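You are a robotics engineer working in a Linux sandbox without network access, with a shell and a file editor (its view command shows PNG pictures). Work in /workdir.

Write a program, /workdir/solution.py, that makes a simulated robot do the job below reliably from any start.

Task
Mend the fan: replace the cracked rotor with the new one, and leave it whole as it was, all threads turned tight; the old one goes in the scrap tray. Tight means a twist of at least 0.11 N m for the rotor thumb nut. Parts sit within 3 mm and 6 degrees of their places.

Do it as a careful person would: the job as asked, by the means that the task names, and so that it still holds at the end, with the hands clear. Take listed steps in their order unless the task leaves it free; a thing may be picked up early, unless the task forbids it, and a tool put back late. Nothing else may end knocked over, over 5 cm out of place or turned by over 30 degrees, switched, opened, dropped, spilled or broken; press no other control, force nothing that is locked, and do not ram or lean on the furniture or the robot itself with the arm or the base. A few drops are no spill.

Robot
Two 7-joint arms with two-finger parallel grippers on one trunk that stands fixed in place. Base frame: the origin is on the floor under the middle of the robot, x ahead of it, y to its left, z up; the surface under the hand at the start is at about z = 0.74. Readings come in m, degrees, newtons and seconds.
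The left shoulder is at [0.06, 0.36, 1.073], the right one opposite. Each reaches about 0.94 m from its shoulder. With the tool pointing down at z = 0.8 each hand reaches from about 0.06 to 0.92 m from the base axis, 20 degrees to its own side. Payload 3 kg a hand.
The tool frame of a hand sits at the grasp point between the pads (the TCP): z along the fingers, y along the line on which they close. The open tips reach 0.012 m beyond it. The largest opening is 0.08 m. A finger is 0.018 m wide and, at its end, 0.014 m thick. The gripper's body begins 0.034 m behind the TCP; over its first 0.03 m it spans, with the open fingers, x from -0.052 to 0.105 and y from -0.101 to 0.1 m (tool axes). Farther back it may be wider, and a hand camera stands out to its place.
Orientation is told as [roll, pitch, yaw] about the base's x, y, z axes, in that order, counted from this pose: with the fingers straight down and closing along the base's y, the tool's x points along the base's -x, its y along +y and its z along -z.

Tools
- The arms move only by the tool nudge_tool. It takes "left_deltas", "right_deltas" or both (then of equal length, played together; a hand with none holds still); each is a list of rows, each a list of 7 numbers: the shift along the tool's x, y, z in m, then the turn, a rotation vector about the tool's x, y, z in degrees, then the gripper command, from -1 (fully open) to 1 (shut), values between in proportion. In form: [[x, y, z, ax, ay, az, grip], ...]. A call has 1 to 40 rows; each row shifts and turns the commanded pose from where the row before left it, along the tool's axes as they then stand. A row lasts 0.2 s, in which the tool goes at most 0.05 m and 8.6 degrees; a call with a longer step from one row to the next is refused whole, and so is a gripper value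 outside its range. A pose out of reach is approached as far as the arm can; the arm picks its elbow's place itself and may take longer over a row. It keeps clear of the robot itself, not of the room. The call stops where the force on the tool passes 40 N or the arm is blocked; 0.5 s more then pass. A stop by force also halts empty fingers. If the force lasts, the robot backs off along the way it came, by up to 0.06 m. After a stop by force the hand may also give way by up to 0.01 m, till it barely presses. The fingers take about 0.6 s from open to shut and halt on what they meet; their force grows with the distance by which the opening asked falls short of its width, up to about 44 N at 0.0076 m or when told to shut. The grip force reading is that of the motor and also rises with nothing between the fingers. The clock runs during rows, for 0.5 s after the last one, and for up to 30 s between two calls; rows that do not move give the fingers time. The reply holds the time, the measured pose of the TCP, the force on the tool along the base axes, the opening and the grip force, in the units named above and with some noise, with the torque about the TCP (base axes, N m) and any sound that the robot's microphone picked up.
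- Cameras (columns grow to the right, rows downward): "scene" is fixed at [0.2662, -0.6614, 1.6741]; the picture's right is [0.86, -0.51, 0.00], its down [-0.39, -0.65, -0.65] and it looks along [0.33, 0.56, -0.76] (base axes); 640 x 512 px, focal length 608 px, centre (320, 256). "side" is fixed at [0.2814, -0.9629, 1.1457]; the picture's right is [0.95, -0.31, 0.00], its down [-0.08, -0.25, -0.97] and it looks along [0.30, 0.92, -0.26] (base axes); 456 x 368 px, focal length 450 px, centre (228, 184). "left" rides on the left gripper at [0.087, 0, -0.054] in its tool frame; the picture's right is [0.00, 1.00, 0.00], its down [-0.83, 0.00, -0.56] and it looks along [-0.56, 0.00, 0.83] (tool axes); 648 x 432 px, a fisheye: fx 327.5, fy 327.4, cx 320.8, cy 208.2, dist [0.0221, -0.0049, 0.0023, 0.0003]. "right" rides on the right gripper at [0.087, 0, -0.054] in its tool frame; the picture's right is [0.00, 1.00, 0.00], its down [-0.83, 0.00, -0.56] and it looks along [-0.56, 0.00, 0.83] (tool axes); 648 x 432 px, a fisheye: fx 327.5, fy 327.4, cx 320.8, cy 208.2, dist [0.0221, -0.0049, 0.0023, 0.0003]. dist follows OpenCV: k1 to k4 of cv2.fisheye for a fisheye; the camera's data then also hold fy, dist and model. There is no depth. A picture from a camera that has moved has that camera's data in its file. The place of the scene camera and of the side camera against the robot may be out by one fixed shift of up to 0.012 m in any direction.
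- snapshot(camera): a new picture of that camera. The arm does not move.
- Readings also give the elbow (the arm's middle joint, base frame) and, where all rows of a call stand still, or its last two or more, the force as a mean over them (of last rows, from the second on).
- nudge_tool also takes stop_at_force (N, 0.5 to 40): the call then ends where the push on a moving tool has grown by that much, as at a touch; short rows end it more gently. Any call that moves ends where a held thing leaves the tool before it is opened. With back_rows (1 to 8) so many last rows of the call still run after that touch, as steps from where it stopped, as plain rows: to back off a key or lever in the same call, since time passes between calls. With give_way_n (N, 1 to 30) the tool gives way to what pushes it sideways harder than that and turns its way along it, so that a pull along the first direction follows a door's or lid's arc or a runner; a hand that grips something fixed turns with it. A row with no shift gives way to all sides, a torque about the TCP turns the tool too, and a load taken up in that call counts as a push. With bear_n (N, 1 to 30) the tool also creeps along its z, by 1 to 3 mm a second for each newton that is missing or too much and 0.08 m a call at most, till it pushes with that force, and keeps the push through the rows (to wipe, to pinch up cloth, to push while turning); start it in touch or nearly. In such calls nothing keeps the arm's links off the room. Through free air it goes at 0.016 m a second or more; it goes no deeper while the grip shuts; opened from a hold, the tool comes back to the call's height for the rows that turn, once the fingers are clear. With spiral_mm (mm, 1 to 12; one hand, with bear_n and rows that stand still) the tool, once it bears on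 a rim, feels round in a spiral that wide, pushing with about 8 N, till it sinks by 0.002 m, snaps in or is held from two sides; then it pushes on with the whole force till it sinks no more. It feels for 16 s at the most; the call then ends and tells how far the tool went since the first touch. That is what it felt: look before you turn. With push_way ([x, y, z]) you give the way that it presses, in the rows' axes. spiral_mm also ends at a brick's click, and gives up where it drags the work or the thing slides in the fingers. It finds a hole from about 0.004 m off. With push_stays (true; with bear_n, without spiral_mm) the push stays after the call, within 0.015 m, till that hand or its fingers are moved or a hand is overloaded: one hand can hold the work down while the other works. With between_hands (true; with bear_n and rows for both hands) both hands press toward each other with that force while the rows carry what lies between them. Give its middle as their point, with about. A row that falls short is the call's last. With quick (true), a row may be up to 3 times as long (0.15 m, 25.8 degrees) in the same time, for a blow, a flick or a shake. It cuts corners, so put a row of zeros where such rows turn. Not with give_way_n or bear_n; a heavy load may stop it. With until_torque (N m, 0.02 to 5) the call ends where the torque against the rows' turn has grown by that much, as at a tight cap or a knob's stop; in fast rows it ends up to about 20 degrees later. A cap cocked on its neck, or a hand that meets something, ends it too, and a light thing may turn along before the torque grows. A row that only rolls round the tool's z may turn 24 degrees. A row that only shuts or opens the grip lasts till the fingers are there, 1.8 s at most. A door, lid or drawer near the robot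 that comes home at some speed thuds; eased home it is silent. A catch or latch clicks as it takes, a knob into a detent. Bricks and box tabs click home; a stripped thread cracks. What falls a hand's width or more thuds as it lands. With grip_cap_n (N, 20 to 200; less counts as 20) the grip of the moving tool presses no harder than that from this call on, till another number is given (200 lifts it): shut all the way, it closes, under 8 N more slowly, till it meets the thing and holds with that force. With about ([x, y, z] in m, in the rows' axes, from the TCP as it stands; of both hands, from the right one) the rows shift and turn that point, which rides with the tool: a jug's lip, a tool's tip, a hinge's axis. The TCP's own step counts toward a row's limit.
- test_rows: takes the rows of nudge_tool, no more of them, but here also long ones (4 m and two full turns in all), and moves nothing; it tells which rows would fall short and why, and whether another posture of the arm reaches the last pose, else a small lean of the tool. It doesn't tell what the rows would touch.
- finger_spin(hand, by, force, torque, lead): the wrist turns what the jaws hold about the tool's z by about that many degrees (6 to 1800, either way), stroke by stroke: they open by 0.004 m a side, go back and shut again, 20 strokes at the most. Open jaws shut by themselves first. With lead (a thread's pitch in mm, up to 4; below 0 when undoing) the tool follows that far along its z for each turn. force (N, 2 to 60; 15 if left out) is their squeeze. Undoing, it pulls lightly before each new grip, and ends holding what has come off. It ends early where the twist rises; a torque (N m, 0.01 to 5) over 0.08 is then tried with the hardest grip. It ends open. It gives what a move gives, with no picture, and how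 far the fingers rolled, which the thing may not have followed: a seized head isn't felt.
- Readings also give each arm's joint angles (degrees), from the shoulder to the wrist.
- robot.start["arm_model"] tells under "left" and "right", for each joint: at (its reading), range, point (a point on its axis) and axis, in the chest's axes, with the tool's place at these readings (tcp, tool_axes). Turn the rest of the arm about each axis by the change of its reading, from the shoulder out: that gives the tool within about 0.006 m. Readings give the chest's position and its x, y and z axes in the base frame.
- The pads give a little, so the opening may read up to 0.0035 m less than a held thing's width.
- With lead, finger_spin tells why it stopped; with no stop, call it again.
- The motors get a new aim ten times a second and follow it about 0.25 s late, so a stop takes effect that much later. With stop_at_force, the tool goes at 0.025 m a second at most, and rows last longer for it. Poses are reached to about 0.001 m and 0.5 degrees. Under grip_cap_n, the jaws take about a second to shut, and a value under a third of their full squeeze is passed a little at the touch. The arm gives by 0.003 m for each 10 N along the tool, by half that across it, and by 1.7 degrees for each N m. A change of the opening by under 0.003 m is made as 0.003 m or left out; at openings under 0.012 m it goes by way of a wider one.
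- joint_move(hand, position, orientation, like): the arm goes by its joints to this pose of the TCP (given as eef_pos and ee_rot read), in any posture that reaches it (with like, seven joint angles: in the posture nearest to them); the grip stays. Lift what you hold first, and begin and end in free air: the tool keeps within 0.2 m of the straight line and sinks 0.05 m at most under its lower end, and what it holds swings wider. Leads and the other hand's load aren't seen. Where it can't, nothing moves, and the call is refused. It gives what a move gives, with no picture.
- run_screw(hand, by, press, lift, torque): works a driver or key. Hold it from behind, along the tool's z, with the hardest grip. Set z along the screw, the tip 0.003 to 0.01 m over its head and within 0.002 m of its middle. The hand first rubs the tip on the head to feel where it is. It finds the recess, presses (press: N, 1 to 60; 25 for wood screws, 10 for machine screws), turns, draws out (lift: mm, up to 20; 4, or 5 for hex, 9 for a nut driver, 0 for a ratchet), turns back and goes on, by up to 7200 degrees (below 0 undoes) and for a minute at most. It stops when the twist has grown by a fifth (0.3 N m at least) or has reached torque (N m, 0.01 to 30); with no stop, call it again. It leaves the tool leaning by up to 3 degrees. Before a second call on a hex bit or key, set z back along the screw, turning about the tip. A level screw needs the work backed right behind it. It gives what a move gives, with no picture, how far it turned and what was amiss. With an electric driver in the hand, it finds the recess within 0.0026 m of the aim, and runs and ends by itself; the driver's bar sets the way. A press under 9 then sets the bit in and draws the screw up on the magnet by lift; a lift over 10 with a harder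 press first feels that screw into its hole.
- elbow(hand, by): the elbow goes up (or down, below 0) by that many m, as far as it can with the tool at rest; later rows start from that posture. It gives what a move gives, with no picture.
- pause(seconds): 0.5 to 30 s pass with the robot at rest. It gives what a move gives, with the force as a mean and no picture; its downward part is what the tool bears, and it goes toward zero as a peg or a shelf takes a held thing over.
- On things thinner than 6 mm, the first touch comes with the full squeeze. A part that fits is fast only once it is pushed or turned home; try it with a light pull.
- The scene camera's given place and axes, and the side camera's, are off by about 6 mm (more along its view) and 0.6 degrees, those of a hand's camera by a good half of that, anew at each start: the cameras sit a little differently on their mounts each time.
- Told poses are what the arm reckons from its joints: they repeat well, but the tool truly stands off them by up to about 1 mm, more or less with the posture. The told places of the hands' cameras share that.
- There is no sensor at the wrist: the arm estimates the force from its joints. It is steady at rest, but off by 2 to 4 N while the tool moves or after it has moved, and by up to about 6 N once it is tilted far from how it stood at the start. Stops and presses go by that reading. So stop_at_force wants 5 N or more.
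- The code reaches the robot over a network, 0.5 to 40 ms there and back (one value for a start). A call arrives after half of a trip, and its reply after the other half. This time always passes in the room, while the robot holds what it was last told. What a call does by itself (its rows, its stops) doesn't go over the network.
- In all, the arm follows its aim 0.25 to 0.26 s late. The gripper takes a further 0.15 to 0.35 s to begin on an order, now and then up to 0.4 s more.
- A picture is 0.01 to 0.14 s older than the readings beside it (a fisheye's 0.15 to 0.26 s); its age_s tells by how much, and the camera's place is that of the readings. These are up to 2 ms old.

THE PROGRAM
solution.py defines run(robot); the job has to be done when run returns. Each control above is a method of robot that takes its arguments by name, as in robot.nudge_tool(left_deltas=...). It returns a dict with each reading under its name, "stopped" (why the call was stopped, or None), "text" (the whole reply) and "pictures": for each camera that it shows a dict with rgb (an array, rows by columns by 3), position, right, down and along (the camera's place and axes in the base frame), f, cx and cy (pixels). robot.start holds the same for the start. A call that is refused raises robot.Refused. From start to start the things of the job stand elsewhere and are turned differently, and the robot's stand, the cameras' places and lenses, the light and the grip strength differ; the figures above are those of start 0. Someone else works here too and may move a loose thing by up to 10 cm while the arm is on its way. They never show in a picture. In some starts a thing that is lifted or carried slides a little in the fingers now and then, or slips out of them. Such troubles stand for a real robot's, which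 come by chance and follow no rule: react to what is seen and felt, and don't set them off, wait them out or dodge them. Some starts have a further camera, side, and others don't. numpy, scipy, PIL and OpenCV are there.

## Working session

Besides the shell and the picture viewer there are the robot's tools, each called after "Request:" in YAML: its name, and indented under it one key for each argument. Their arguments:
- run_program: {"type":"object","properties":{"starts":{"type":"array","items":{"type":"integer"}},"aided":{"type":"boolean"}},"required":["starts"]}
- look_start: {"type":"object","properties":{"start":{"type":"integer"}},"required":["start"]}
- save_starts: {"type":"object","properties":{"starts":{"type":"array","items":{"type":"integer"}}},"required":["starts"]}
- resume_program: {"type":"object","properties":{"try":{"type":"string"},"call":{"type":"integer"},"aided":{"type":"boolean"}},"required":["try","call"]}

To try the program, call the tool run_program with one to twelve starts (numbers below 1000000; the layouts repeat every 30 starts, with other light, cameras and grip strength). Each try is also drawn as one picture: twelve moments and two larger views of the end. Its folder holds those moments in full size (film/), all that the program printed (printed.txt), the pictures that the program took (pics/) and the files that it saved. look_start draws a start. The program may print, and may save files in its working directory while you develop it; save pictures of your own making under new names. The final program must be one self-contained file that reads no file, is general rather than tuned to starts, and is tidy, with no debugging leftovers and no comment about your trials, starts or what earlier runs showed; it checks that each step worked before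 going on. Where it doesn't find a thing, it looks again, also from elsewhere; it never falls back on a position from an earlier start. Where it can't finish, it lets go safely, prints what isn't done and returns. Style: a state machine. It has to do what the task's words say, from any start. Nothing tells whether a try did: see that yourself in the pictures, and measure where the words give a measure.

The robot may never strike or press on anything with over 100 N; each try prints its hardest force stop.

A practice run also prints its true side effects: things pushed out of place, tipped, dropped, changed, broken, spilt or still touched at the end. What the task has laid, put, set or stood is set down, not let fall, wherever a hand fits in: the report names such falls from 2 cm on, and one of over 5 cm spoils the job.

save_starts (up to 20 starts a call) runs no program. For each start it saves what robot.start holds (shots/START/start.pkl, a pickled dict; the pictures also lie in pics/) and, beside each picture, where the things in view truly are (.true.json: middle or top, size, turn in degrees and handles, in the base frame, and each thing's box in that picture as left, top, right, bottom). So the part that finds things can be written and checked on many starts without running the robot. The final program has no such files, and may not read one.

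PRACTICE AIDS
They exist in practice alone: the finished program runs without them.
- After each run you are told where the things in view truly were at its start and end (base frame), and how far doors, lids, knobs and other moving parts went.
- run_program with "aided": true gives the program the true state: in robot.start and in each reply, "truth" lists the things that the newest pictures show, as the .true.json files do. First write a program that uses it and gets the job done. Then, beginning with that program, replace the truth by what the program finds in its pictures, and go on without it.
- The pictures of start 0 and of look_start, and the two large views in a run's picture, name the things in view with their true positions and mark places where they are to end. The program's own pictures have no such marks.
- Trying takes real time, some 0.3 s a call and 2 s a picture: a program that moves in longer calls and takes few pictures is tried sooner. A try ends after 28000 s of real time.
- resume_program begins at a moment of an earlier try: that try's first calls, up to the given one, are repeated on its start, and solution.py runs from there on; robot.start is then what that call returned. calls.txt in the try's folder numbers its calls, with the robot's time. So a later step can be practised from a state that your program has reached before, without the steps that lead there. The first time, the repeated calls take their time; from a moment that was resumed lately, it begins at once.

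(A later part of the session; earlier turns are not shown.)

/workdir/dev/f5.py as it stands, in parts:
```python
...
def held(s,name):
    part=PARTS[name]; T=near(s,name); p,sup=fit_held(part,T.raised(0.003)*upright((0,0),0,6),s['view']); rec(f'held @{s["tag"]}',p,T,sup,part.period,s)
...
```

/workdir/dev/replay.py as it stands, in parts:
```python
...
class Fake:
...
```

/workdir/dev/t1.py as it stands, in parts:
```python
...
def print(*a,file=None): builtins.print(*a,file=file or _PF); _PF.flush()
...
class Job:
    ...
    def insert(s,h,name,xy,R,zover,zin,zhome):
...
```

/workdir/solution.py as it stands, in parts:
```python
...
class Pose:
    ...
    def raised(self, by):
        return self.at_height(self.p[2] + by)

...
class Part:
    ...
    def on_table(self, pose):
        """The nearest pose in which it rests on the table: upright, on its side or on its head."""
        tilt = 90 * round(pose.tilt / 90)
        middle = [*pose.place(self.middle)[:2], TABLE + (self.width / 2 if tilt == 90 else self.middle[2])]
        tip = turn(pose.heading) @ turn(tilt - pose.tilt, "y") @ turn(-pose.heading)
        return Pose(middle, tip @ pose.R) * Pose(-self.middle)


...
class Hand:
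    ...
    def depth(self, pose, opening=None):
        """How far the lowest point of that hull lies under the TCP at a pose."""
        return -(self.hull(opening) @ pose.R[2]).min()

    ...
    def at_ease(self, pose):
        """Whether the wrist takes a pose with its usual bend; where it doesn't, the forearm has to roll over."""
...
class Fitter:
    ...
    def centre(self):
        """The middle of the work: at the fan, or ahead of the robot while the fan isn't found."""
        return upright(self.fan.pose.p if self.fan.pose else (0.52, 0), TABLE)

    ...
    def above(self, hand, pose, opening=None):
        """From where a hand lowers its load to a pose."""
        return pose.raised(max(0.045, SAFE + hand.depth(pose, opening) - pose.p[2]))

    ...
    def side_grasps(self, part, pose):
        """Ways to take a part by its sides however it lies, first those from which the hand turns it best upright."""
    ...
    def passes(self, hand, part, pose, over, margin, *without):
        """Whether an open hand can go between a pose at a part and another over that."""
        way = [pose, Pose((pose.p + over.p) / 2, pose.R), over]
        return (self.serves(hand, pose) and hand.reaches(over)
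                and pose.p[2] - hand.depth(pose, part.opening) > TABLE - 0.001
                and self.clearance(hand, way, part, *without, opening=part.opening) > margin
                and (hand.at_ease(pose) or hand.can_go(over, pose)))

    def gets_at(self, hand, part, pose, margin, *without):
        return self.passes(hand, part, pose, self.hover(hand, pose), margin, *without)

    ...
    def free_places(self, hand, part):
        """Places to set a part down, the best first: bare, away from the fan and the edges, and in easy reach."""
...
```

```bash
cd /workdir && cat src/p6_job.py src/p4_bench.py src/p0_head.py
```

```text
# ---------------------------------------------------------------- the state machine

class State(Enum):
    SURVEY = "look the table over"
    PULL_CLIPS = "pull the clips off"
    LIFT_GUARD = "lift the guard off"
    UNDO_NUT = "undo the thumb nut"
    SCRAP_ROTOR = "lay the cracked rotor in the scrap tray"
    FIT_ROTOR = "put the new rotor on"
    FIT_NUT = "screw the thumb nut on"
    TIGHTEN_NUT = "tighten the thumb nut"
    FIT_GUARD = "put the guard on"
    FIT_CLIPS = "push the clips on"
    CHECK = "check the work"
    RECOVER = "put things in order"
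    FINISH = "take the hands away"


TRIES = 5  # of one step


class Job(Fitter):
    """Has one method for each state. Each checks its work, and raises Trouble if that isn't right."""

    def __init__(self, robot):
        super().__init__(robot)
        self.todo = [state for state in State if state not in (State.RECOVER, State.FINISH)]
        self.snapped = []  # clips that are home again
        self.in_work = []  # the parts whose places are in doubt if there is trouble

    def run(self):
        state, failures = State.SURVEY, Counter()
        while state is not State.FINISH:
            try:
                getattr(self, state.name.lower())()
                if state in self.todo:
                    self.todo.remove(state)
                self.in_work = []
                state = self.todo[0] if self.todo else State.FINISH
            except Trouble as trouble:
                print(f"Trouble trying to {state.value}: {trouble}.")
                failures[self.todo[0]] += 1
                state = State.RECOVER if failures[self.todo[0]] < TRIES else State.FINISH
        self.finish()

    def survey(self):
        self.find_fan()
        views = list(self.tour(self.hands[::-1], stops=2))
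        for hand in self.hands:
            self.calibrate(hand)
        for thing in (self.new, self.tray):
            thing.pose, _ = best(found for view in views for found in self.anywhere(view, thing))
            thing.hand = self.hands[0]
            if not thing.pose:
                self.locate(thing)
            thing.hand = min(self.hands, key=lambda hand: gap(hand.shoulder, thing.pose.p))
            self.bench.account_for(thing)
        self.old.hand = self.tray.hand
        self.guard.hand = self.nut.hand = self.other(self.tray.hand)

    def remove(self, part):
        if part.seated:
            self.in_work = [part]
            self.take_off(part)
            self.put_aside(part.hand)
            self.let_go_of_fan(self.other(part.hand))

    def pull_clips(self):
        for clip in self.clips:
            self.remove(clip)

    def lift_guard(self):
        self.remove(self.guard)

    def undo_nut(self):
        self.remove(self.nut)

    def scrap_rotor(self):
        hand, tray = self.old.hand, self.tray
        self.locate(tray)
        self.in_work = [self.old]
        self.take(self.old)
        for _ in range(3):
            before = tray.pose
            tray.pose = self.nearby(self.look(hand, upright(before.p, TABLE + 0.22)), tray, before) or before
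            if tray.pose is not before and gap(tray.pose.p, before.p) < 0.01:
                break
        else:
            raise Trouble("the scrap tray can't be measured")
        self.travel(hand, self.above(hand, upright(tray.pose.p, TABLE + self.old.grasp)))
        self.regard(hand)
        if not self.set_down(hand, TABLE + TRAY_FLOOR) or not self.rotor_is_scrapped():
            raise Trouble("the cracked rotor doesn't lie in the tray")

    def rotor_is_scrapped(self):
        self.locate(self.tray)
        floor = upright(self.tray.pose.p, TABLE + TRAY_FLOOR, self.old.pose.yaw)
        pose = self.nearby(self.look(self.tray.hand), self.old, floor)
        self.old.pose = pose or self.old.pose
        return pose is not None and np.abs(self.tray.pose.inverse().place(pose.p)[:2]).max() < 0.03

    def fit_rotor(self):
        hand = self.new.hand
        self.in_work = [self.new]
        self.take(self.new)
        self.offer(hand)
        self.leave_on_fan(hand)
        self.check_seat(self.look(hand), self.new)

    def fit_nut(self):
        hand = self.nut.hand
        self.in_work = [self.nut]
        self.take(self.nut)
        self.offer(hand, rest=0.0075)
        height = self.nut.entry
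        for _ in range(7):
            stopped = "rose to the torque" in self.spin_nut(hand, 720, torque=0.16)
            before, height = height, self.centre_on_nut(hand)
            if stopped and height < 0.002:
                return
            if height > before - 0.0003 and height > 0.002:
                break
        raise Trouble("the thumb nut doesn't run down its thread")

    def tighten_nut(self):
        """Turns the nut on till it drags the whole fan round on the table, which takes more twist than is asked."""
        hand = self.nut.hand
        if gap(hand.pose.p, self.nut.pose.p) > 0.005 or hand.pose.p[2] > self.nut.pose.p[2] + 0.03:
            self.see_fan(hand)
            if not self.straddle(hand, self.nut, self.nut.pose.raised(self.nut.grasp)):
                raise Trouble("the thumb nut can't be gripped")
        for _ in range(4):
            self.centre_on_nut(hand)
            start = self.nut.pose.raised(self.nut.grasp)
            hand.settle(start * upright((0, 0), 0, 16))
            hand.jaws(0)
            self.fan_stays(self.look(hand))
            yaw = self.fan.pose.yaw
            for _ in range(10):
                hand.move(hand.pose * upright((0, 0), 0, -4))
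                if self.fan_stays(self.look(hand)) and wrap(yaw - self.fan.pose.yaw) > 1:
                    self.withdraw(hand)
                    return
            hand.let_go()
        raise Trouble("the thumb nut doesn't get tight")

    def fit_guard(self):
        hand = self.guard.hand
        self.in_work = [self.guard]
        self.take(self.guard)
        self.offer(hand)
        self.leave_on_fan(hand)
        self.check_seat(self.look(hand), self.guard)

    def fit_clips(self):
        for clip in self.clips:
            if clip not in self.snapped:
                self.fit_clip(clip, clip.hand, self.other(clip.hand))
                self.snapped.append(clip)

    def fit_clip(self, clip, hand, holder):
        self.in_work = [clip]
        self.take(clip)
        self.travel(hand, self.beside_pin(clip))
        if holder.opening:
            self.steady(holder)
        hand.sounds.clear()
        self.offer(hand)
        for _ in range(24):
            if "snap" not in hand.sounds and hand.push < 36:
                hand.rise(-0.0015)
        self.leave_on_fan(hand)
        view = self.look(hand)
        hand.move(self.beside_pin(clip))
        self.withdraw(holder)
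        if "snap" not in hand.sounds:
            raise Trouble(f"the {clip.name} hasn't snapped home")
        self.check_seat(view, clip)

    def check_seat(self, view, part):
        seat = self.fan.pose * part.seat
        guess, swing = (part.pose, (1, 1, 5)) if part.period else (seat, (0, 0, 0))
        pose, support = fit(part.shape, guess, [view], (0.001, 0.001, 0.002), swing)
        if support < part.least or not self.sits(part, pose):
            raise Trouble(f"the {part.name} doesn't sit right")
        part.pose = pose if part is self.new else seat

    def check(self):
        view = self.see_fan(self.guard.hand)
        self.check_seat(view, self.guard)
        for clip in self.clips:
            try:
                self.check_seat(view, clip)
            except Trouble:
                self.in_work = [clip]
                self.snapped.remove(clip)
                self.todo.insert(0, State.FIT_CLIPS)
                raise
        if not self.rotor_is_scrapped():
            self.todo.insert(0, State.SCRAP_ROTOR)
            raise Trouble("the cracked rotor is no longer in the tray")

    def back_off(self, hand):
        """Takes a load straight up off the fan, and a clip out beside it."""
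        if hand.lost_load:
            level = RIM if gap(hand.pose.p, self.fan.pose.p) < self.fan.radius + hand.load.radius else TABLE
            hand.load.pose = upright(hand.pose.p, level, (hand.pose * hand.held).yaw)
            if hand.load not in self.in_work:
                self.in_work.insert(0, hand.load)
            hand.load = None
            hand.jaws(0.05)
        elif hand.load and gap(hand.pose.p, self.fan.pose.p) < self.fan.radius:
            self.lift_clear(hand)
            if hand.load in self.clips:
                hand.move(self.beside_pin(hand.load))

    def let_go_of_fan(self, hand):
        if hand.holds_fan:
            self.withdraw(hand)

    def unload(self, hand):
        if hand.lost_load:
            self.back_off(hand)
        elif hand.load:
            self.put_aside(hand)

    def ways_to_free_hands(self):
        return [partial(step, hand) for step in (self.back_off, self.let_go_of_fan, self.unload) for hand in self.hands]

    def recover(self):
        """Empties the hands, finds the parts that were in work, and stands up those that have fallen."""
        self.hands[0].call("pause", seconds=0.5)
        for step in self.ways_to_free_hands():
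            step()
        for hand in self.hands:
            if hand.pose.p[2] < RIM + 0.07:
                hand.rise(0.05)
        for part in self.in_work:
            self.make_ready(part)
        if State.FIT_ROTOR not in self.todo and not self.new.seated:
            self.todo.insert(0, State.FIT_ROTOR)

    def retire(self, hand):
        """Parks a hand; a load for which no place was found is first stood on whatever lies under it."""
        if hand.load:
            hand.feel(hand.pose.at_height(TABLE))
            self.withdraw(hand)
        self.park(hand)

    def finish(self):
        for step in self.ways_to_free_hands() + [partial(self.retire, hand) for hand in self.hands]:
            try:
                step()
            except Trouble as trouble:
                print(f"Trouble trying to {State.FINISH.value}: {trouble}.")
        if self.todo:
            print("Not done: " + "; ".join(state.value for state in self.todo) + ".")
        else:
            print("The fan is mended.")


def run(robot):
    Job(robot).run()
# ---------------------------------------------------------------- the table

TALL = TABLE + 0.27  # how high a thing that isn't known may stand
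CELL = 0.01
X, Y = np.mgrid[0.1:1.3:CELL, -0.9:0.9:CELL]


def distance(cells):
    """How far each of these cells lies from the nearest that isn't one of them."""
    return CELL * cv2.distanceTransform(cells.astype(np.uint8), cv2.DIST_L2, 5)


class Bench:
    """What is known of the table: how far it reaches, where it is bare, and which things stand on it."""

    def __init__(self, things):
        self.things = things
        self.seen = np.zeros(X.shape, np.uint8)
        self.inland = np.zeros(X.shape)  # each cell's distance from the table's edge
        self.clear = np.zeros(X.shape)  # its distance from what isn't known; below 0 inside that

    def learn(self, view):
        bare = np.nan_to_num(view.share("wood", np.dstack([X, Y, np.full_like(X, TABLE)]))) > 0.5
        self.note(cv2.morphologyEx(bare.astype(np.uint8), cv2.MORPH_OPEN, disc(1)))

    def account_for(self, thing):
        """Counts the patch that a thing hides as seen."""
        self.note(np.hypot(X - thing.pose.p[0], Y - thing.pose.p[1]) < thing.radius + 0.02)

    def note(self, patch):
        self.seen |= patch
        known = cv2.morphologyEx(self.seen, cv2.MORPH_CLOSE, disc(3))
        rims, _ = cv2.findContours(cv2.morphologyEx(known, cv2.MORPH_OPEN, disc(3)), cv2.RETR_EXTERNAL,
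                                   cv2.CHAIN_APPROX_SIMPLE)
        if rims:
            top = cv2.fillConvexPoly(0 * known, cv2.convexHull(max(rims, key=cv2.contourArea)), 1)
            top[[0, -1]] = top[:, [0, -1]] = 0
            widths = known.sum(1)
            known |= X < X[widths > widths.max() / 2].min() + 0.04
            self.inland, self.clear = distance(top), distance(known) - distance(1 - known)

    @staticmethod
    def cell(places):
        index = np.round((np.asarray(places)[..., :2] - [X[0, 0], Y[0, 0]]) / CELL).astype(int)
        return tuple(np.moveaxis(np.clip(index, 0, np.array(X.shape) - 1), -1, 0))

    def blocks(self, without):
        """The cylinders of all things: x, y and z of the middle, radius and half the height."""
        return np.array([[*thing.pose.place([x, y, (low + high) / 2]), radius, (high - low) / 2]
                         for thing in self.things if thing.pose and thing not in without
                         for x, y, radius, low, high in thing.blocks]).reshape(-1, 5).T

    def bears(self, place):
        return self.inland[self.cell(place)] > 0

    def clearance(self, points, without, girth=0.0, rising=False):
        """How near balls round these points come, as they are or rising from there, to a thing.

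        The fringe of what isn't known may as well be air, so it counts for less.
        """
        x, y, z, radius, half = self.blocks(without)
        beside = np.hypot(points[:, :1] - x, points[:, 1:2] - y) - radius
        over = (points[:, 2:] - z if rising else np.abs(points[:, 2:] - z)) - half
        unknown = np.maximum(self.clear[self.cell(points)] - CELL, points[:, 2] - TALL).min() - girth
        return min(np.maximum(beside, over).min(initial=1) - girth, unknown / 8 if -0.035 < unknown < 0 else unknown)

    def room(self, without):
        """How much bare table there is round each cell."""
        x, y, _, radius, _ = self.blocks(without)
        beside = np.hypot(X[..., None] - x, Y[..., None] - y) - radius
        return np.min([self.inland, self.clear, beside.min(-1)], 0)
"""Mends the table fan.

A state machine takes the fan apart (clips, guard, thumb nut, cracked rotor), lays the cracked rotor in the
scrap tray and builds the fan up again with the new one. Every place comes from the hands' cameras: the
outlines of the parts are fitted to the edges in their pictures. Units are m, degrees and newtons.
"""
import copy
import itertools
import math
import re
from collections import Counter
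from contextlib import suppress
from dataclasses import dataclass, field, replace
from enum import Enum
from functools import partial

import cv2
import numpy as np
from scipy.spatial.transform import Rotation

TABLE = 0.74
```

```bash
cd /workdir && cat dev/tip.py dev/replay.py dev/short.py dev/log.py; ls runs | tail -30; diff -r src src_final3 | wc -l
```

```text
# ---- dev only: tips small parts over at random places, many times
import random as _random
def _tip(self,rng,part):
    hand=part.hand; room=self.bench.room([part])
    for _ in range(4000):
        xy=self.centre.p[:2]+[rng.uniform(-0.17,0.25),hand.side*rng.uniform(0.13,0.62)]
        pose=leaning([*xy,TABLE+0.085],rng.uniform(-180,180),rng.choice([58,58,-40]))
        if room[self.bench.cell(xy)]>0.015 and self.serves(hand,pose) and hand.reaches(pose.raised(0.06)) and hand.at_ease(pose) and self.clearance(hand,[pose])>0.02 and pose.p[2]-hand.depth(pose)>TABLE+0.03: break
    else: return False
    self.travel(hand,pose.raised(0.06)); hand.move(pose)
    part.pose=hand.pose*hand.held; hand.load=None; hand.jaws(0.05); hand.call('pause',seconds=2.5)
    part.pose=upright(hand.pose.p,TABLE); hand.rise(0.06)
    return True
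def _run_tips(self):
    rng=_random.Random(repr(self.hands[0].posture)+repr(self.hands[1].pose.p)+_SALT)
    self.todo=self.todo[:4]; fin=self.finish; self.finish=lambda:None; _jobrun(self)
    if self.todo: return fin()
    out=[]
    for i in range(_CASES):
        part=rng.choice([*self.clips,self.nut,self.nut])
        try:
            self.fetch(part)
            if not _tip(self,rng,part): self.put_aside(part.hand); continue
        except Trouble as e:
            _bi.print('setup trouble',e); self.in_work=[part]
        self.in_work=[part]; _N[0]=0; _FIRST.clear(); t0=_LOG.t; errs=[]; _LOG.say('# CASE',i,part.name)
        for k in range(4):
            try: self.recover(); break
            except Trouble as e: errs.append(str(e)[-40:])
        else:
            _bi.print('FAIL',i,part.name,_FIRST[:1],errs,_N[0]); break
        out.append(f"{part.name[0]}{_FIRST[0] if _FIRST else ''}:{_N[0]}"+''.join(f' !{e}' for e in errs))
    _bi.print(' | '.join(out)); self.todo=[]; fin()
_jobrun=Job.run; Job.run=_run_tips; _N=[0]; _FIRST=[]
_pick=Fitter.pick_up
def _pick2(self,hand,part,pose):
    _N[0]+=1; _FIRST.append(f'({part.pose.p[0]-self.centre.p[0]:.2f},{part.pose.p[1]-self.centre.p[1]:.2f},t{part.pose.tilt:.0f})'); return _pick(self,hand,part,pose)
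Fitter.pick_up=_pick2
_SALT='t'; _CASES=8
"""replay(run, upto, src=None): runs the run's own program (or the current source) against its log; gives namespace, job"""
import json,glob,re,os,pickle,numpy as np,cv2
from data import pic
class Stop(Exception): pass
class Fake:
    class Refused(Exception): pass
    def __init__(s,run,upto):
        d=f'/workdir/runs/{run}'; s.L=[json.loads(l) for l in open(d+'/log.jsonl')]; s.n=0; s.upto=upto; s.text={}; s.T={}; s.clips=[]; s.npic=0
        for l in open(d+'/log.txt'):
            if l.startswith('! '): n,t=l[2:].split(' ',1); s.text[int(n)]=s.text.get(int(n),'')+t
        s.files=[f for f in sorted(glob.glob(d+'/pics/*.png'),key=lambda f:int(f.split('/')[-1].split('_')[0])) if '/000_' not in f]
        s.start=dict(s.L[0]); s.start['arm_model']=pickle.load(open('/workdir/shots/17/start.pkl','rb'))['arm_model']; s.by={r['n']:r for r in s.L}
    def __getattr__(s,name):
        def call(**k):
            if s.n>=s.upto: raise Stop
            s.n+=1; r=dict(s.by[s.n]); assert r['call']==name,(s.n,r['call'],name)
            r['text']=s.text.get(s.n,'')
            for t in r.get('truth') or []: s.T[t['name']]=t
            s.clips=[t for t in r.get('truth') or [] if t['name']=='guard clip'] or s.clips
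            if name=='snapshot': r['pictures']={k['camera']:pic(s.files[s.npic])}; s.npic+=1
            return r
        return call
def source(run=None):
    s=open(f'/workdir/runs/{run}/solution.py').read().split('import json as _json')[0] if run else '\n\n'.join(open(f).read() for f in sorted(glob.glob('/workdir/src/p*.py')))
    ns={'__name__':'__main__'}; exec(s,ns); return ns
def replay(run,upto,hook=None):
    ns=source(run); robot=Fake(run,upto); job=ns['Job'](robot); job.views=[]
    look=ns['Hand'].look
    def spy(h):
        v=look(h); v.n=robot.n; v.pic=robot.npic; v.hand=h.pose; v.name=h.name; v.T=dict(robot.T); v.clips=robot.clips
        if hook: hook(ns,job,h,v)
        job.views=(job.views+[v])[-6:]; return v
    ns['Hand'].look=spy
    try: job.run()
    except Stop: pass
    return ns,job,robot
def plan(ns,job,s=4,extra=None):
    b=job.bench; im=np.dstack([b.seen*120+(b.inland>0)*80,(b.clear>0)*180,b.seen*180]).astype(np.uint8)
    im=cv2.resize(im,None,fx=s,fy=s,interpolation=cv2.INTER_NEAREST); X,Y=ns['X'],ns['Y']
    px=lambda x,y:(int((y-Y[0,0])*100*s+s/2),int((x-X[0,0])*100*s+s/2))
    for x,y,z,r,h in b.blocks([]).T: cv2.circle(im,px(x,y),max(1,int(r*100*s)),(0,0,255),1)
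    for x,y in extra if extra is not None else []: cv2.circle(im,px(x,y),2,(255,0,0),-1)
    return im[::-1,::-1].copy()
def replay_full(run,upto):
    """replays a run with its dev wrappers (forced drops too)"""
    os.makedirs('/tmp/rp',exist_ok=True); cwd=os.getcwd(); os.chdir('/tmp/rp')
    ns={'__name__':'__main__'}; exec(open(f'/workdir/runs/{run}/solution.py').read(),ns); robot=Fake(run,upto); keep={}
    init=ns['Job'].__init__
    def spy(s,r): init(s,r); keep['job']=s
    ns['Job'].__init__=spy; ns['_LOG']=ns['_Log'](robot)
    try: ns['_run'](ns['_LOG'])
    except Stop: pass
    os.chdir(cwd); return ns,keep['job'],robot
import json,sys,re
for run in sys.argv[1:]:
    J={}
    for l in open(f'runs/{run}/log.jsonl'):
        if '"test_rows"' in l: continue
        r=json.loads(l); J[r['n']]=r
    L=open(f'runs/{run}/log.txt').read().split('\n'); k=0
    for i,l in enumerate(L):
        if l.startswith('!') and ('out of reach, approached' in l or 'its limit' in l or 'blocked' in l) and int(l.split()[1]) in J and k<2 and J[int(l.split()[1])]['call']=='nudge_tool':
            n=int(l.split()[1]); r=J[n]; h='left' if 'left_deltas' in r['args'] else 'right'; k+=1
            p=J[max(m for m in J if m<n and f'{h}_eef_pos' in J[m])]
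            ch=next((x for x in L[i::-1] if 'choose_' in x and '->' in x or 'CASE' in x),'')
            print(run[4:],n,r['tag'][5:][-45:],'|',re.sub(r'.*can: |\(1 is at the shoulder\)|\(the readings.*','',l)[:100])
            print('    from',p[h+'_eef_pos'],p[h+'_ee_rot'],[round(j) for j in p[h+'_joint angles']],'to',r[h+'_eef_pos'],r[h+'_ee_rot'],[round(j) for j in r[h+'_joint angles']],ch.lstrip('# ')[:80])

import json as _json, time as _time, traceback as _tb, builtins as _bi
class _Log:
    def __init__(s,r):
        s.r=r; s.start={k:v for k,v in r.start.items() if k!='truth'}; s.Refused=r.Refused; s.n=0; s.f=open('log.txt','w'); s.j=open('log.jsonl','w'); s.stack=[]; s.T={}; s.clips=[]; s.t=0; s.pics=0; s.dump('start',{},r.start)
    def dump(s,name,a,rep):
        d={k:v for k,v in rep.items() if k not in('pictures','text','arm_model')}; d.update(n=s.n,call=name,args=a,tag='snap '+'/'.join(s.stack))
        s.j.write(_json.dumps(d,default=lambda o:np.asarray(o).tolist())+'\n'); s.j.flush(); s.t=rep.get('time_s',s.t)
        for t in rep.get('truth') or []: s.T[t['name']]=t
        s.clips=[t for t in rep.get('truth') or [] if t['name']=='guard clip'] or s.clips
    def say(s,*a): _bi.print(*a,file=s.f); s.f.flush()
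    def __getattr__(s,name):
        def call(**k):
            s.n+=1
            hs=[h for h in('left','right') if h+'_deltas' in k or k.get('hand')==h]
            a={x:(v if not x.endswith('deltas') else (len(v),np.round(np.sum(v,0)[:6],4).tolist(),round(v[-1][6],2))) for x,v in k.items()}
            s.pics+=name=='snapshot'
            s.say('>',s.n,name[:5],*[f'{x[:5]}={v}' for x,v in a.items()],f'pic{s.pics}' if name=='snapshot' else '')
            rep=getattr(s.r,name)(**k)
            s.dump(name,a,rep)
            if name!='snapshot':
                for h in hs:
                    if h+'_eef_pos' in rep: s.say('>   t',rep['time_s'],h[0],rep[h+'_eef_pos'],rep[h+'_ee_rot'],'F',rep[h+'_wrist_force'],'Mz',rep[h+'_moment'][2],'w',rep[h+'_gripper_width'],'j7',rep[h+'_joint angles'][6])
                for l in rep['text'].split('\n'):
                    if not l.startswith(('left_','right_','chest','time_s','left joints','right joints','stops so','truth')): s.say('!',s.n,l[:230])
            return {k:v for k,v in rep.items() if k!='truth'}
        return call
def _true(part):
    name={'fan':'table fan','guard':'fan guard','thumb nut':'rotor thumb nut','scrap tray':'tfan scrap'}.get(part.name,part.name)
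    t=min(_LOG.clips,key=lambda t:gap(t['centre'],part.pose.p),default=None) if 'clip' in name else _LOG.T.get(name)
    if t is None: return None
    c=np.array(t.get('centre',t.get('top')),float)
    if name.endswith(' rotor'): a=math.radians(t['yaw']); c[:2]-=0.0065*np.array([math.cos(a),math.sin(a)])
    return c,(RIM if name=='table fan' else t.get('foot_top_z',[TABLE])[0]),t.get('yaw',0)+90,t.get('tilt',0)
def _s(o):
    if isinstance(o,Pose): return f'({o.p[0]:.4f} {o.p[1]:.4f} {o.p[2]:.4f} y{o.yaw:.1f} t{o.tilt:.1f})'
    if isinstance(o,(Part,Hand)): return o.name
    if isinstance(o,View): return 'view'
    if isinstance(o,(tuple,list)): return '['+' '.join(map(_s,o))+']'
    if isinstance(o,(float,np.floating)): return f'{o:.4f}'
    return str(o)[-60:].replace('\n','|')
def _err(part,pose=None):
    pose=pose or part.pose
    if pose is None: return ''
    t=_true(part) if part.pose else None
    if t is None: return _s(pose)
    c,z,yaw,tilt=t; m=pose.place(part.middle)
    return f'{_s(pose)} err {(m[0]-c[0])*1e3:.1f} {(m[1]-c[1])*1e3:.1f} {(pose.p[2]-z)*1e3:.1f}'+(f' y{wrap(pose.yaw-yaw,part.period):.1f}' if part.period else '')+(f' truetilt {tilt}' if tilt else '')
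_SUP=[]
def _wrapf(name):
    f=globals()[name]
    def g(*a,**k):
        r=f(*a,**k); _SUP.append(r[1]); return r
    globals()[name]=g
_wrapf('fit')
def _wrap(cls,name):
    f=getattr(cls,name)
    def g(self,*a,**k):
        leaf=name in _LEAF; ind=' '*len(_LOG.stack); n0=len(_SUP)
        if not leaf: _LOG.say(f'#{ind}{name}',*map(_s,a),f'[call {_LOG.n} t {_LOG.t}]')
        _LOG.stack.append(name)
        try: r=f(self,*a,**k)
        except Trouble as e: _LOG.say(f'#{ind}{name} TROUBLE {e}',f'sup {max(_SUP[n0:]):.2f}' if leaf and _SUP[n0:] else ''); raise
        finally: _LOG.stack.pop()
        x=''; parts=[p for p in a if isinstance(p,Part)]
        if name in('confirm','examine','find_on_fan','check_seat'): x=_err(parts[0])
        if name=='sits': x=_s((self.fan.pose*a[0].seat).inverse()*a[1])
        if name=='nearby' and r: x=_err(parts[0],r)
        if name in('calibrate','aim'): x=_err(self.fan)
        if name=='calibrate': x+=f' mount {np.round(a[0].camera.mount.p*1e3,1)}'
        if name=='centre_on_nut': x=_err(self.nut)
        if name=='regard': h=a[0]; h.load.pose=h.load.pose; P=h.pose*h.held; keep=h.load.pose; h.load.pose=P; x=f'held {np.round(h.held.p*1e3,1)} y{h.held.yaw:.1f} t{h.held.tilt:.1f} '+_err(h.load); h.load.pose=keep
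        if leaf or x or r is not None: (name!='square_grasp' or 'choose_place' not in _LOG.stack) and _LOG.say(f'#{ind}{name}',*([p.name for p in parts] if leaf else []),'->','' if name in('nearby','regard') and r else _s(r),x,f'sup {max(_SUP[n0:]):.2f}' if _SUP[n0:] else '',f'pic{_LOG.pics}')
        return r
    setattr(cls,name,g)
_LEAF={'square_grasp','confirm','nearby','regard','check_seat','anywhere','choose_grasp','choose_place','lower','centre_on_nut','spin_nut','aim','sits'}
for _c in(Fitter,Job):
    for _n,_f in list(vars(_c).items()):
        if callable(_f) and not _n.startswith('_') and _n not in('run','other','serves','clearance','cross','park','home','travel','hover','look','tour','fan_as_it_is','place_fan','fan_stays','viewpoints','may_be','grasps','free_places','over_seat','beside_pin','take','ways_to_free_hands','side_grasps','on_shaft','likely_places','make_out','gets_at','passes','above','lift_clear','let_go_of_fan','unload','back_off'): _wrap(_c,_n)
_run=run
def run(robot):
    global _LOG
    _LOG=_Log(robot); t=_time.process_time()
    try: _run(_LOG)
    except Exception: _LOG.say(_tb.format_exc()); _bi.print('EXC',_tb.format_exc()[-600:])
    _bi.print(f'calls {_LOG.n} pics {_LOG.pics} t {_LOG.t} cpu {_time.process_time()-t:.0f}')
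045_start79
045_start80
045_start81
046_start79
047_start82
047_start83
047_start84
047_start85
047_start86
047_start87
047_start90
047_start91
047_start92
047_start93
047_start94
047_start95
048_start10
048_start12
048_start15
048_start19
048_start22
048_start28
048_start3
048_start6
049_start10
049_start12
049_start15
049_start19
049_start28
049_start3
119
```

```bash
cd /workdir && cat runs/049_start*/printed.txt | cut -c1-420; grep -n "no room" runs/049_start10/log.txt | head; python dev/short.py 049_start10 049_start15 049_start28
```

```text
FAIL 1 right clip ['(-0.16,-0.33,t90)'] ['there is no room for the right clip', 'there is no room for the right clip', 'there is no room for the right clip', 'there is no room for the right clip'] 1
r(-0.12,-0.40,t90):3 !the right hand fell short
Trouble trying to take the hands away: there is no room for the right clip.
The fan is mended.
calls 431 pics 91 t 995.8 cpu 702
FAIL 2 thumb nut [] ['the thumb nut is not to be seen', 'the thumb nut is not to be seen', 'the thumb nut is not to be seen', 'the thumb nut is not to be seen'] 0
l(0.05,0.12,t90):2 | t(-0.12,0.40,t180):2
The fan is mended.
calls 884 pics 226 t 1606.8 cpu 222
FAIL 6 left clip ['(-0.17,0.28,t90)'] ['the left hand fell short', 'the left hand fell short', 'the left hand fell short', 'the left hand fell short'] 2
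l(0.03,0.28,t90):5 | t(-0.15,0.25,t180):2 | t(0.16,0.49,t180):3 | t(0.15,0.43,t180):2 | t(-0.04,0.12,t180):2 | r(-0.22,-0.28,t90):1
Trouble trying to take the hands away: the left hand fell short.
Trouble trying to take the hands away: the left hand fell short.
The fan is mended.
calls 1138 pics 246 t 2004.2 cpu 321
setup trouble the left hand fell short
FAIL 4 left clip [] ['the left clip is not to be seen', 'the left clip is not to be seen', 'the left clip is not to be seen', 'the left clip is not to be seen'] 0
l(0.20,0.19,t90):3 | t(0.08,0.14,t90):1 | l:0 | t(0.18,0.05,t90):1
The fan is mended.
calls 967 pics 234 t 1694.2 cpu 204
FAIL 0 right clip ['(-0.06,-0.53,t90)'] ['the right hand fell short', 'the right hand fell short', 'the right hand fell short', 'the right hand fell short'] 2

Trouble trying to take the hands away: the right hand fell short.
Trouble trying to take the hands away: the right hand fell short.
The fan is mended.
calls 316 pics 65 t 640.4 cpu 49
setup trouble the left hand has lost its hold
t(-0.03,0.42,t180):3 | l(0.22,0.12,t90):2 | r(-0.08,-0.48,t90):2 | t(-0.07,0.30,t90):4 !the left hand has lost its hold | r(-0.06,-0.39,t90):6 | l(-0.04,0.43,t90):7 !the left hand fell short !the left hand has lost its hold | t(0.12,0.34,t180):5 !the left hand has lost its hold | r(-0.05,-0.57,t90):2
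The fan is mended.
calls 1520 pics 348 t 2714.1 cpu 563
1046:#   choose_place TROUBLE there is no room for the right clip 
1047:#  put_aside TROUBLE there is no room for the right clip 
1048:# make_ready TROUBLE there is no room for the right clip 
1049:#recover TROUBLE there is no room for the right clip 
1053:#  choose_place TROUBLE there is no room for the right clip 
1054:# put_aside TROUBLE there is no room for the right clip 
1055:#recover TROUBLE there is no room for the right clip 
1059:#  choose_place TROUBLE there is no room for the right clip 
1060:# put_aside TROUBLE there is no room for the right clip 
1061:#recover TROUBLE there is no room for the right clip 
start10 269 recover/make_ready/locate/examine | row 5 (row 5: the arm would meet the robot's body; short by 0.005 m and 5.0 degrees)
    from [0.2982, -0.4346, 0.9356] [-0.4, 57.7, 73.0] [0, -20, 16, 168, -44, 73, -30] to [0.3062, -0.4468, 0.9509] [0.1, 40.6, 87.0] [48, -53, -46, 174, -70, 89, -36] CASE 0 right clip
start15 1106 recover/make_ready/put_aside/set_down/lower | row 13 (row 13: the arm is stretched; short by 0.005 m and 0.0 degrees)
    from [0.6897, 0.4296, 0.8266] [0.1, 44.9, 13.7] [-5, 74, -7, 36, 10, 116, 4] to [0.6872, 0.4297, 0.7788] [0.1, 45.0, 13.7] [-8, 81, 0, 28, 5, 115, 6] choose_place -> (0.6900 0.4300 0.7571 y13.5 t45.0)   pic241
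start15 1114 recover/put_aside/set_down/lower | row 12 (row 12: the arm is stretched; short by 0.005 m and 0.0 degrees)
    from [0.6904, 0.4296, 0.8249] [0.2, 44.9, 13.5] [-9, 74, 4, 34, 1, 116, 7] to [0.6868, 0.4292, 0.783] [0.2, 45.1, 14.0] [-9, 85, 5, 22, 0, 118, 7] choose_place -> (0.6900 0.4300 0.7566 y13.6 t45.0)   pic242
start28 303 recover/make_ready/put_aside | row 1 (row 1: joint 4 at its end ; short by 0.001 m and 3.0 degrees)
    from [0.6673, -0.5619, 0.8309] [-0.1, 45.1, -2.5] [-10, 79, -18, 26, 6, 119, -18] to [0.6703, -0.5623, 0.8302] [0.2, 40.9, -2.1] [-14, 90, -14, 6, 3, 125, -16] choose_place -> (0.6700 -0.5300 0.7562 y147.6 t32.0)   pic65
start28 305 recover/put_aside | row 1 (row 1: joint 4 at its end ; short by 0.001 m and 7.0 degrees)
    from [0.6703, -0.5623, 0.8304] [0.2, 40.9, -2.1] [-14, 89, -14, 6, 3, 125, -16] to [0.6715, -0.5627, 0.8305] [0.2, 40.9, -2.1] [-14, 89, -14, 7, 3, 124, -16] choose_place -> (0.6700 -0.5300 0.7562 y147.8 t32.0)   pic65
```

```bash
cd /workdir && sed -n 1020,1047p runs/049_start10/log.txt | cut -c1-220; grep -n "def on_table" -A22 src/p2_parts.py; grep -n "def leaning" -B1 -A14 src/p1_see.py
```

```text
> 412 nudge right=(2, [0.0, 0.0, 0.0, 0.0, 0.0, 0.0], 0.03) 
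>   t 851.3 r [0.3105, -0.2695, 0.8237] [-0.2, 20.2, 61.5] F [2.4, 0.7, 1.3] Mz 0.1 w 0.0389 j7 -24.9
> 413 snaps camer=right pic89
#     confirm right clip -> True (0.3041 -0.2795 0.7485 y63.1 t90.0) err 0.6 -0.4 10.5 truetilt 90 sup 0.82 pic89
> 414 nudge right=(19, [-0.0001, 0.0009, 0.0726, 0.3407, -0.2026, -1.4771], 0.03) stop_=6 
>   t 855.7 r [0.2987, -0.2905, 0.7558] [0.0, 20.0, 62.6] F [4.2, -0.1, 1.0] Mz 0.02 w 0.0389 j7 9.2
> 415 nudge right=(2, [0.0, 0.0, 0.0, 0.0, 0.0, 0.0], 0.03) 
>   t 856.6 r [0.2985, -0.2906, 0.7558] [0.0, 20.0, 62.6] F [4.3, -0.1, 1.0] Mz 0.01 w 0.0389 j7 9.2
> 416 snaps camer=right pic90
#     confirm right clip -> True (0.3033 -0.2795 0.7485 y65.7 t90.0) err 0.1 -0.6 10.5 truetilt 90 sup 0.72 pic90
> 417 nudge right=(1, [0.0008, 0.0002, 0.0003, 1.0453, 0.0, -2.8718], 0.03) 
>   t 857.4 r [0.298, -0.2914, 0.756] [0.0, 20.0, 66.2] F [3.7, 1.8, 2.1] Mz 0.08 w 0.0389 j7 7.9
> 418 nudge right=(1, [-0.0001, 0.0001, 0.0002, -0.186, 0.0, 0.5111], 0.03) 
>   t 858.1 r [0.2979, -0.2914, 0.756] [0.0, 20.0, 65.4] F [3.9, 1.2, 2.1] Mz 0.04 w 0.0389 j7 8.2
#    straddle -> True  sup 0.82 pic90
> 419 nudge right=(1, [0.0, 0.0, 0.0, 0.0, 0.0, 0.0], 1.0) 
>   t 859.2 r [0.2979, -0.2914, 0.756] [0.0, 20.0, 65.4] F [3.7, 0.9, 2.4] Mz 0.04 w 0.0165 j7 8.2
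> 420 nudge right=(2, [0.0, 0.0, 0.0, 0.0, 0.0, 0.0], 1.0) 
>   t 860.1 r [0.2979, -0.2914, 0.756] [0.0, 20.0, 65.4] F [3.8, 1.0, 2.3] Mz 0.04 w 0.0165 j7 8.2
> 421 snaps camer=right pic91
#    confirm right clip -> True (0.3036 -0.2796 0.7485 y66.1 t90.0) err -0.4 -0.8 10.5 truetilt 90 sup 0.67 pic91
#   grasp -> True  sup 0.82 pic91
> 422 nudge right=(5, [0.0, 0.0, -0.0727, 0.0, 0.0, 0.0], 1.0) 
>   t 861.7 r [0.3077, -0.2694, 0.824] [0.0, 20.0, 65.4] F [4.1, 0.8, 0.2] Mz -0.02 w 0.0165 j7 -28.0
#  pick_up -> True  sup 0.82 pic91
#  put_aside right [call 422 t 861.7]
#   choose_place TROUBLE there is no room for the right clip 
#  put_aside TROUBLE there is no room for the right clip 
65:    def on_table(self, pose):
66-        """The nearest pose in which it rests on the table: upright, on its side or on its head."""
67-        tilt = 90 * round(pose.tilt / 90)
68-        middle = [*pose.place(self.middle)[:2], TABLE + (self.width / 2 if tilt == 90 else self.middle[2])]
69-        tip = turn(pose.heading) @ turn(tilt - pose.tilt, "y") @ turn(-pose.heading)
70-        return Pose(middle, tip @ pose.R) * Pose(-self.middle)
71-
72-
73-KNOB = [drum("green", 0.0217, 0.0395, 0.0575, 0.001, 0.003, count=80)]
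74-BLADE = np.array([[7.8, -17.4, 6.3], [16.6, -30.7, 7.3], [41.7, -56.2, 8.1], [41.5, -66.2, 6.7],
75-                  [29.3, -76.9, 4.3], [15.5, -80.9, 2.3], [0, -82.4, 0]]) / 1000
76-
77-
78-def tab(side, low, high):
79-    return Solid("pale", [[x, side * y, z] for x in (-0.012, 0.012) for y in (0.103, 0.13) for z in (low, high)], 70)
80-
81-
82-def make_fan():
83-    shape = [Hoop("pale", 0.1, -0.0025, 0.003), tab(1, -0.0045, 0), tab(-1, -0.0045, 0)]
84-    foot = [(0, 0, 0.076, -0.143, -0.133), (0, 0, 0.045, -0.143, -0.025), (0, 0, 0.011, -0.025, 0.024)]
85-    wall = [(x, y, 0.006, low, high) for radius, low, high in ((0.094, -0.03, -0.016), (0.101, -0.016, 0.001))
86-            for x, y, _ in circle(radius, count=64)]
87-    cage = [(0, 0, 0.09, -0.04, -0.033), *wall]
68-
69:def leaning(place, yaw, lean):
70-    return Pose(place, turn(yaw) @ turn(lean, "y"))
71-
72-
73-def lean_of(pose):
74-    """How far a pose tilts toward x."""
75-    return math.degrees(math.atan2(pose.R[0, 2], pose.R[2, 2]))
76-
77-
78-# ---------------------------------------------------------------- shapes
79-# A shape is a list of pieces. A piece has a colour and gives its outline as seen from an eye:
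80-# closed loops of points, each with +1 if the piece lies inside the loop and -1 if outside.
81-
82-def spread(corners, count):
83-    loop = np.vstack([corners, corners[:1]])
```

```bash
cd /workdir && cat > /tmp/r10.py <<'E'
import sys,time,pickle; sys.path.insert(0,'/workdir/dev')
from replay import *
import collections
src=open('/workdir/runs/049_start10/solution.py').read()
os.makedirs('/tmp/rp',exist_ok=True); os.chdir('/tmp/rp')
ns={'__name__':'__main__'}; exec(src,ns); robot=Fake('049_start10',430); keep={}
init=ns['Job'].__init__
def spy(s,r): init(s,r); keep['job']=s
ns['Job'].__init__=spy; ns['_LOG']=ns['_Log'](robot)
cp=ns['Fitter'].choose_place
def cp2(s,h,sp):
    if robot.n==422: raise Stop
    return cp(s,h,sp)
ns['Fitter'].choose_place=cp2
try: ns['_run'](ns['_LOG'])
except Stop: pass
job=keep['job']; hand=job.hands[0]; part=hand.load
g=ns; lean=g['best_lean'](hand.held); print(lean, hand.held.tilt, g['lean_of'](hand.held), g['tilt_left'](hand.held), job.centre.p)
C=collections.Counter()
for place in job.free_places(hand,part)[::6]:
  for yaw in range(-180,180,15):
    pose=g['leaning']([*place,.74],hand.pose.yaw+yaw,lean); pose=pose.raised(hand.depth(pose))
    if not hand.at_ease(pose): C['ease']+=1; continue
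    if not job.passes(hand,part,pose,job.above(hand,pose),0.008): C['pass']+=1; continue
    left=part.on_table(pose*hand.held); C[f'tilt{left.tilt:.0f}']+=1
    gs=job.side_grasps(part,left)[:2]
    C[str([(round(x.tilt),hand.at_ease(x),hand.at_ease(x) and job.gets_at(hand,part,x,0.02)) for x in gs])]+=1
for k,v in C.items(): print(k,v)
E
python /tmp/r10.py 2>&1 | tail -20
```

```text
19.999999999999986 109.99999999999999 -109.99999999999999 90.00000000000001 [0.46160411 0.05012655 0.74      ]
ease 618
pass 428
tilt90 106
[(32, np.False_, np.False_), (45, np.False_, np.False_)] 99
[(32, np.True_, np.False_), (45, np.False_, np.False_)] 2
[(32, np.True_, np.False_), (45, np.True_, np.False_)] 5
```

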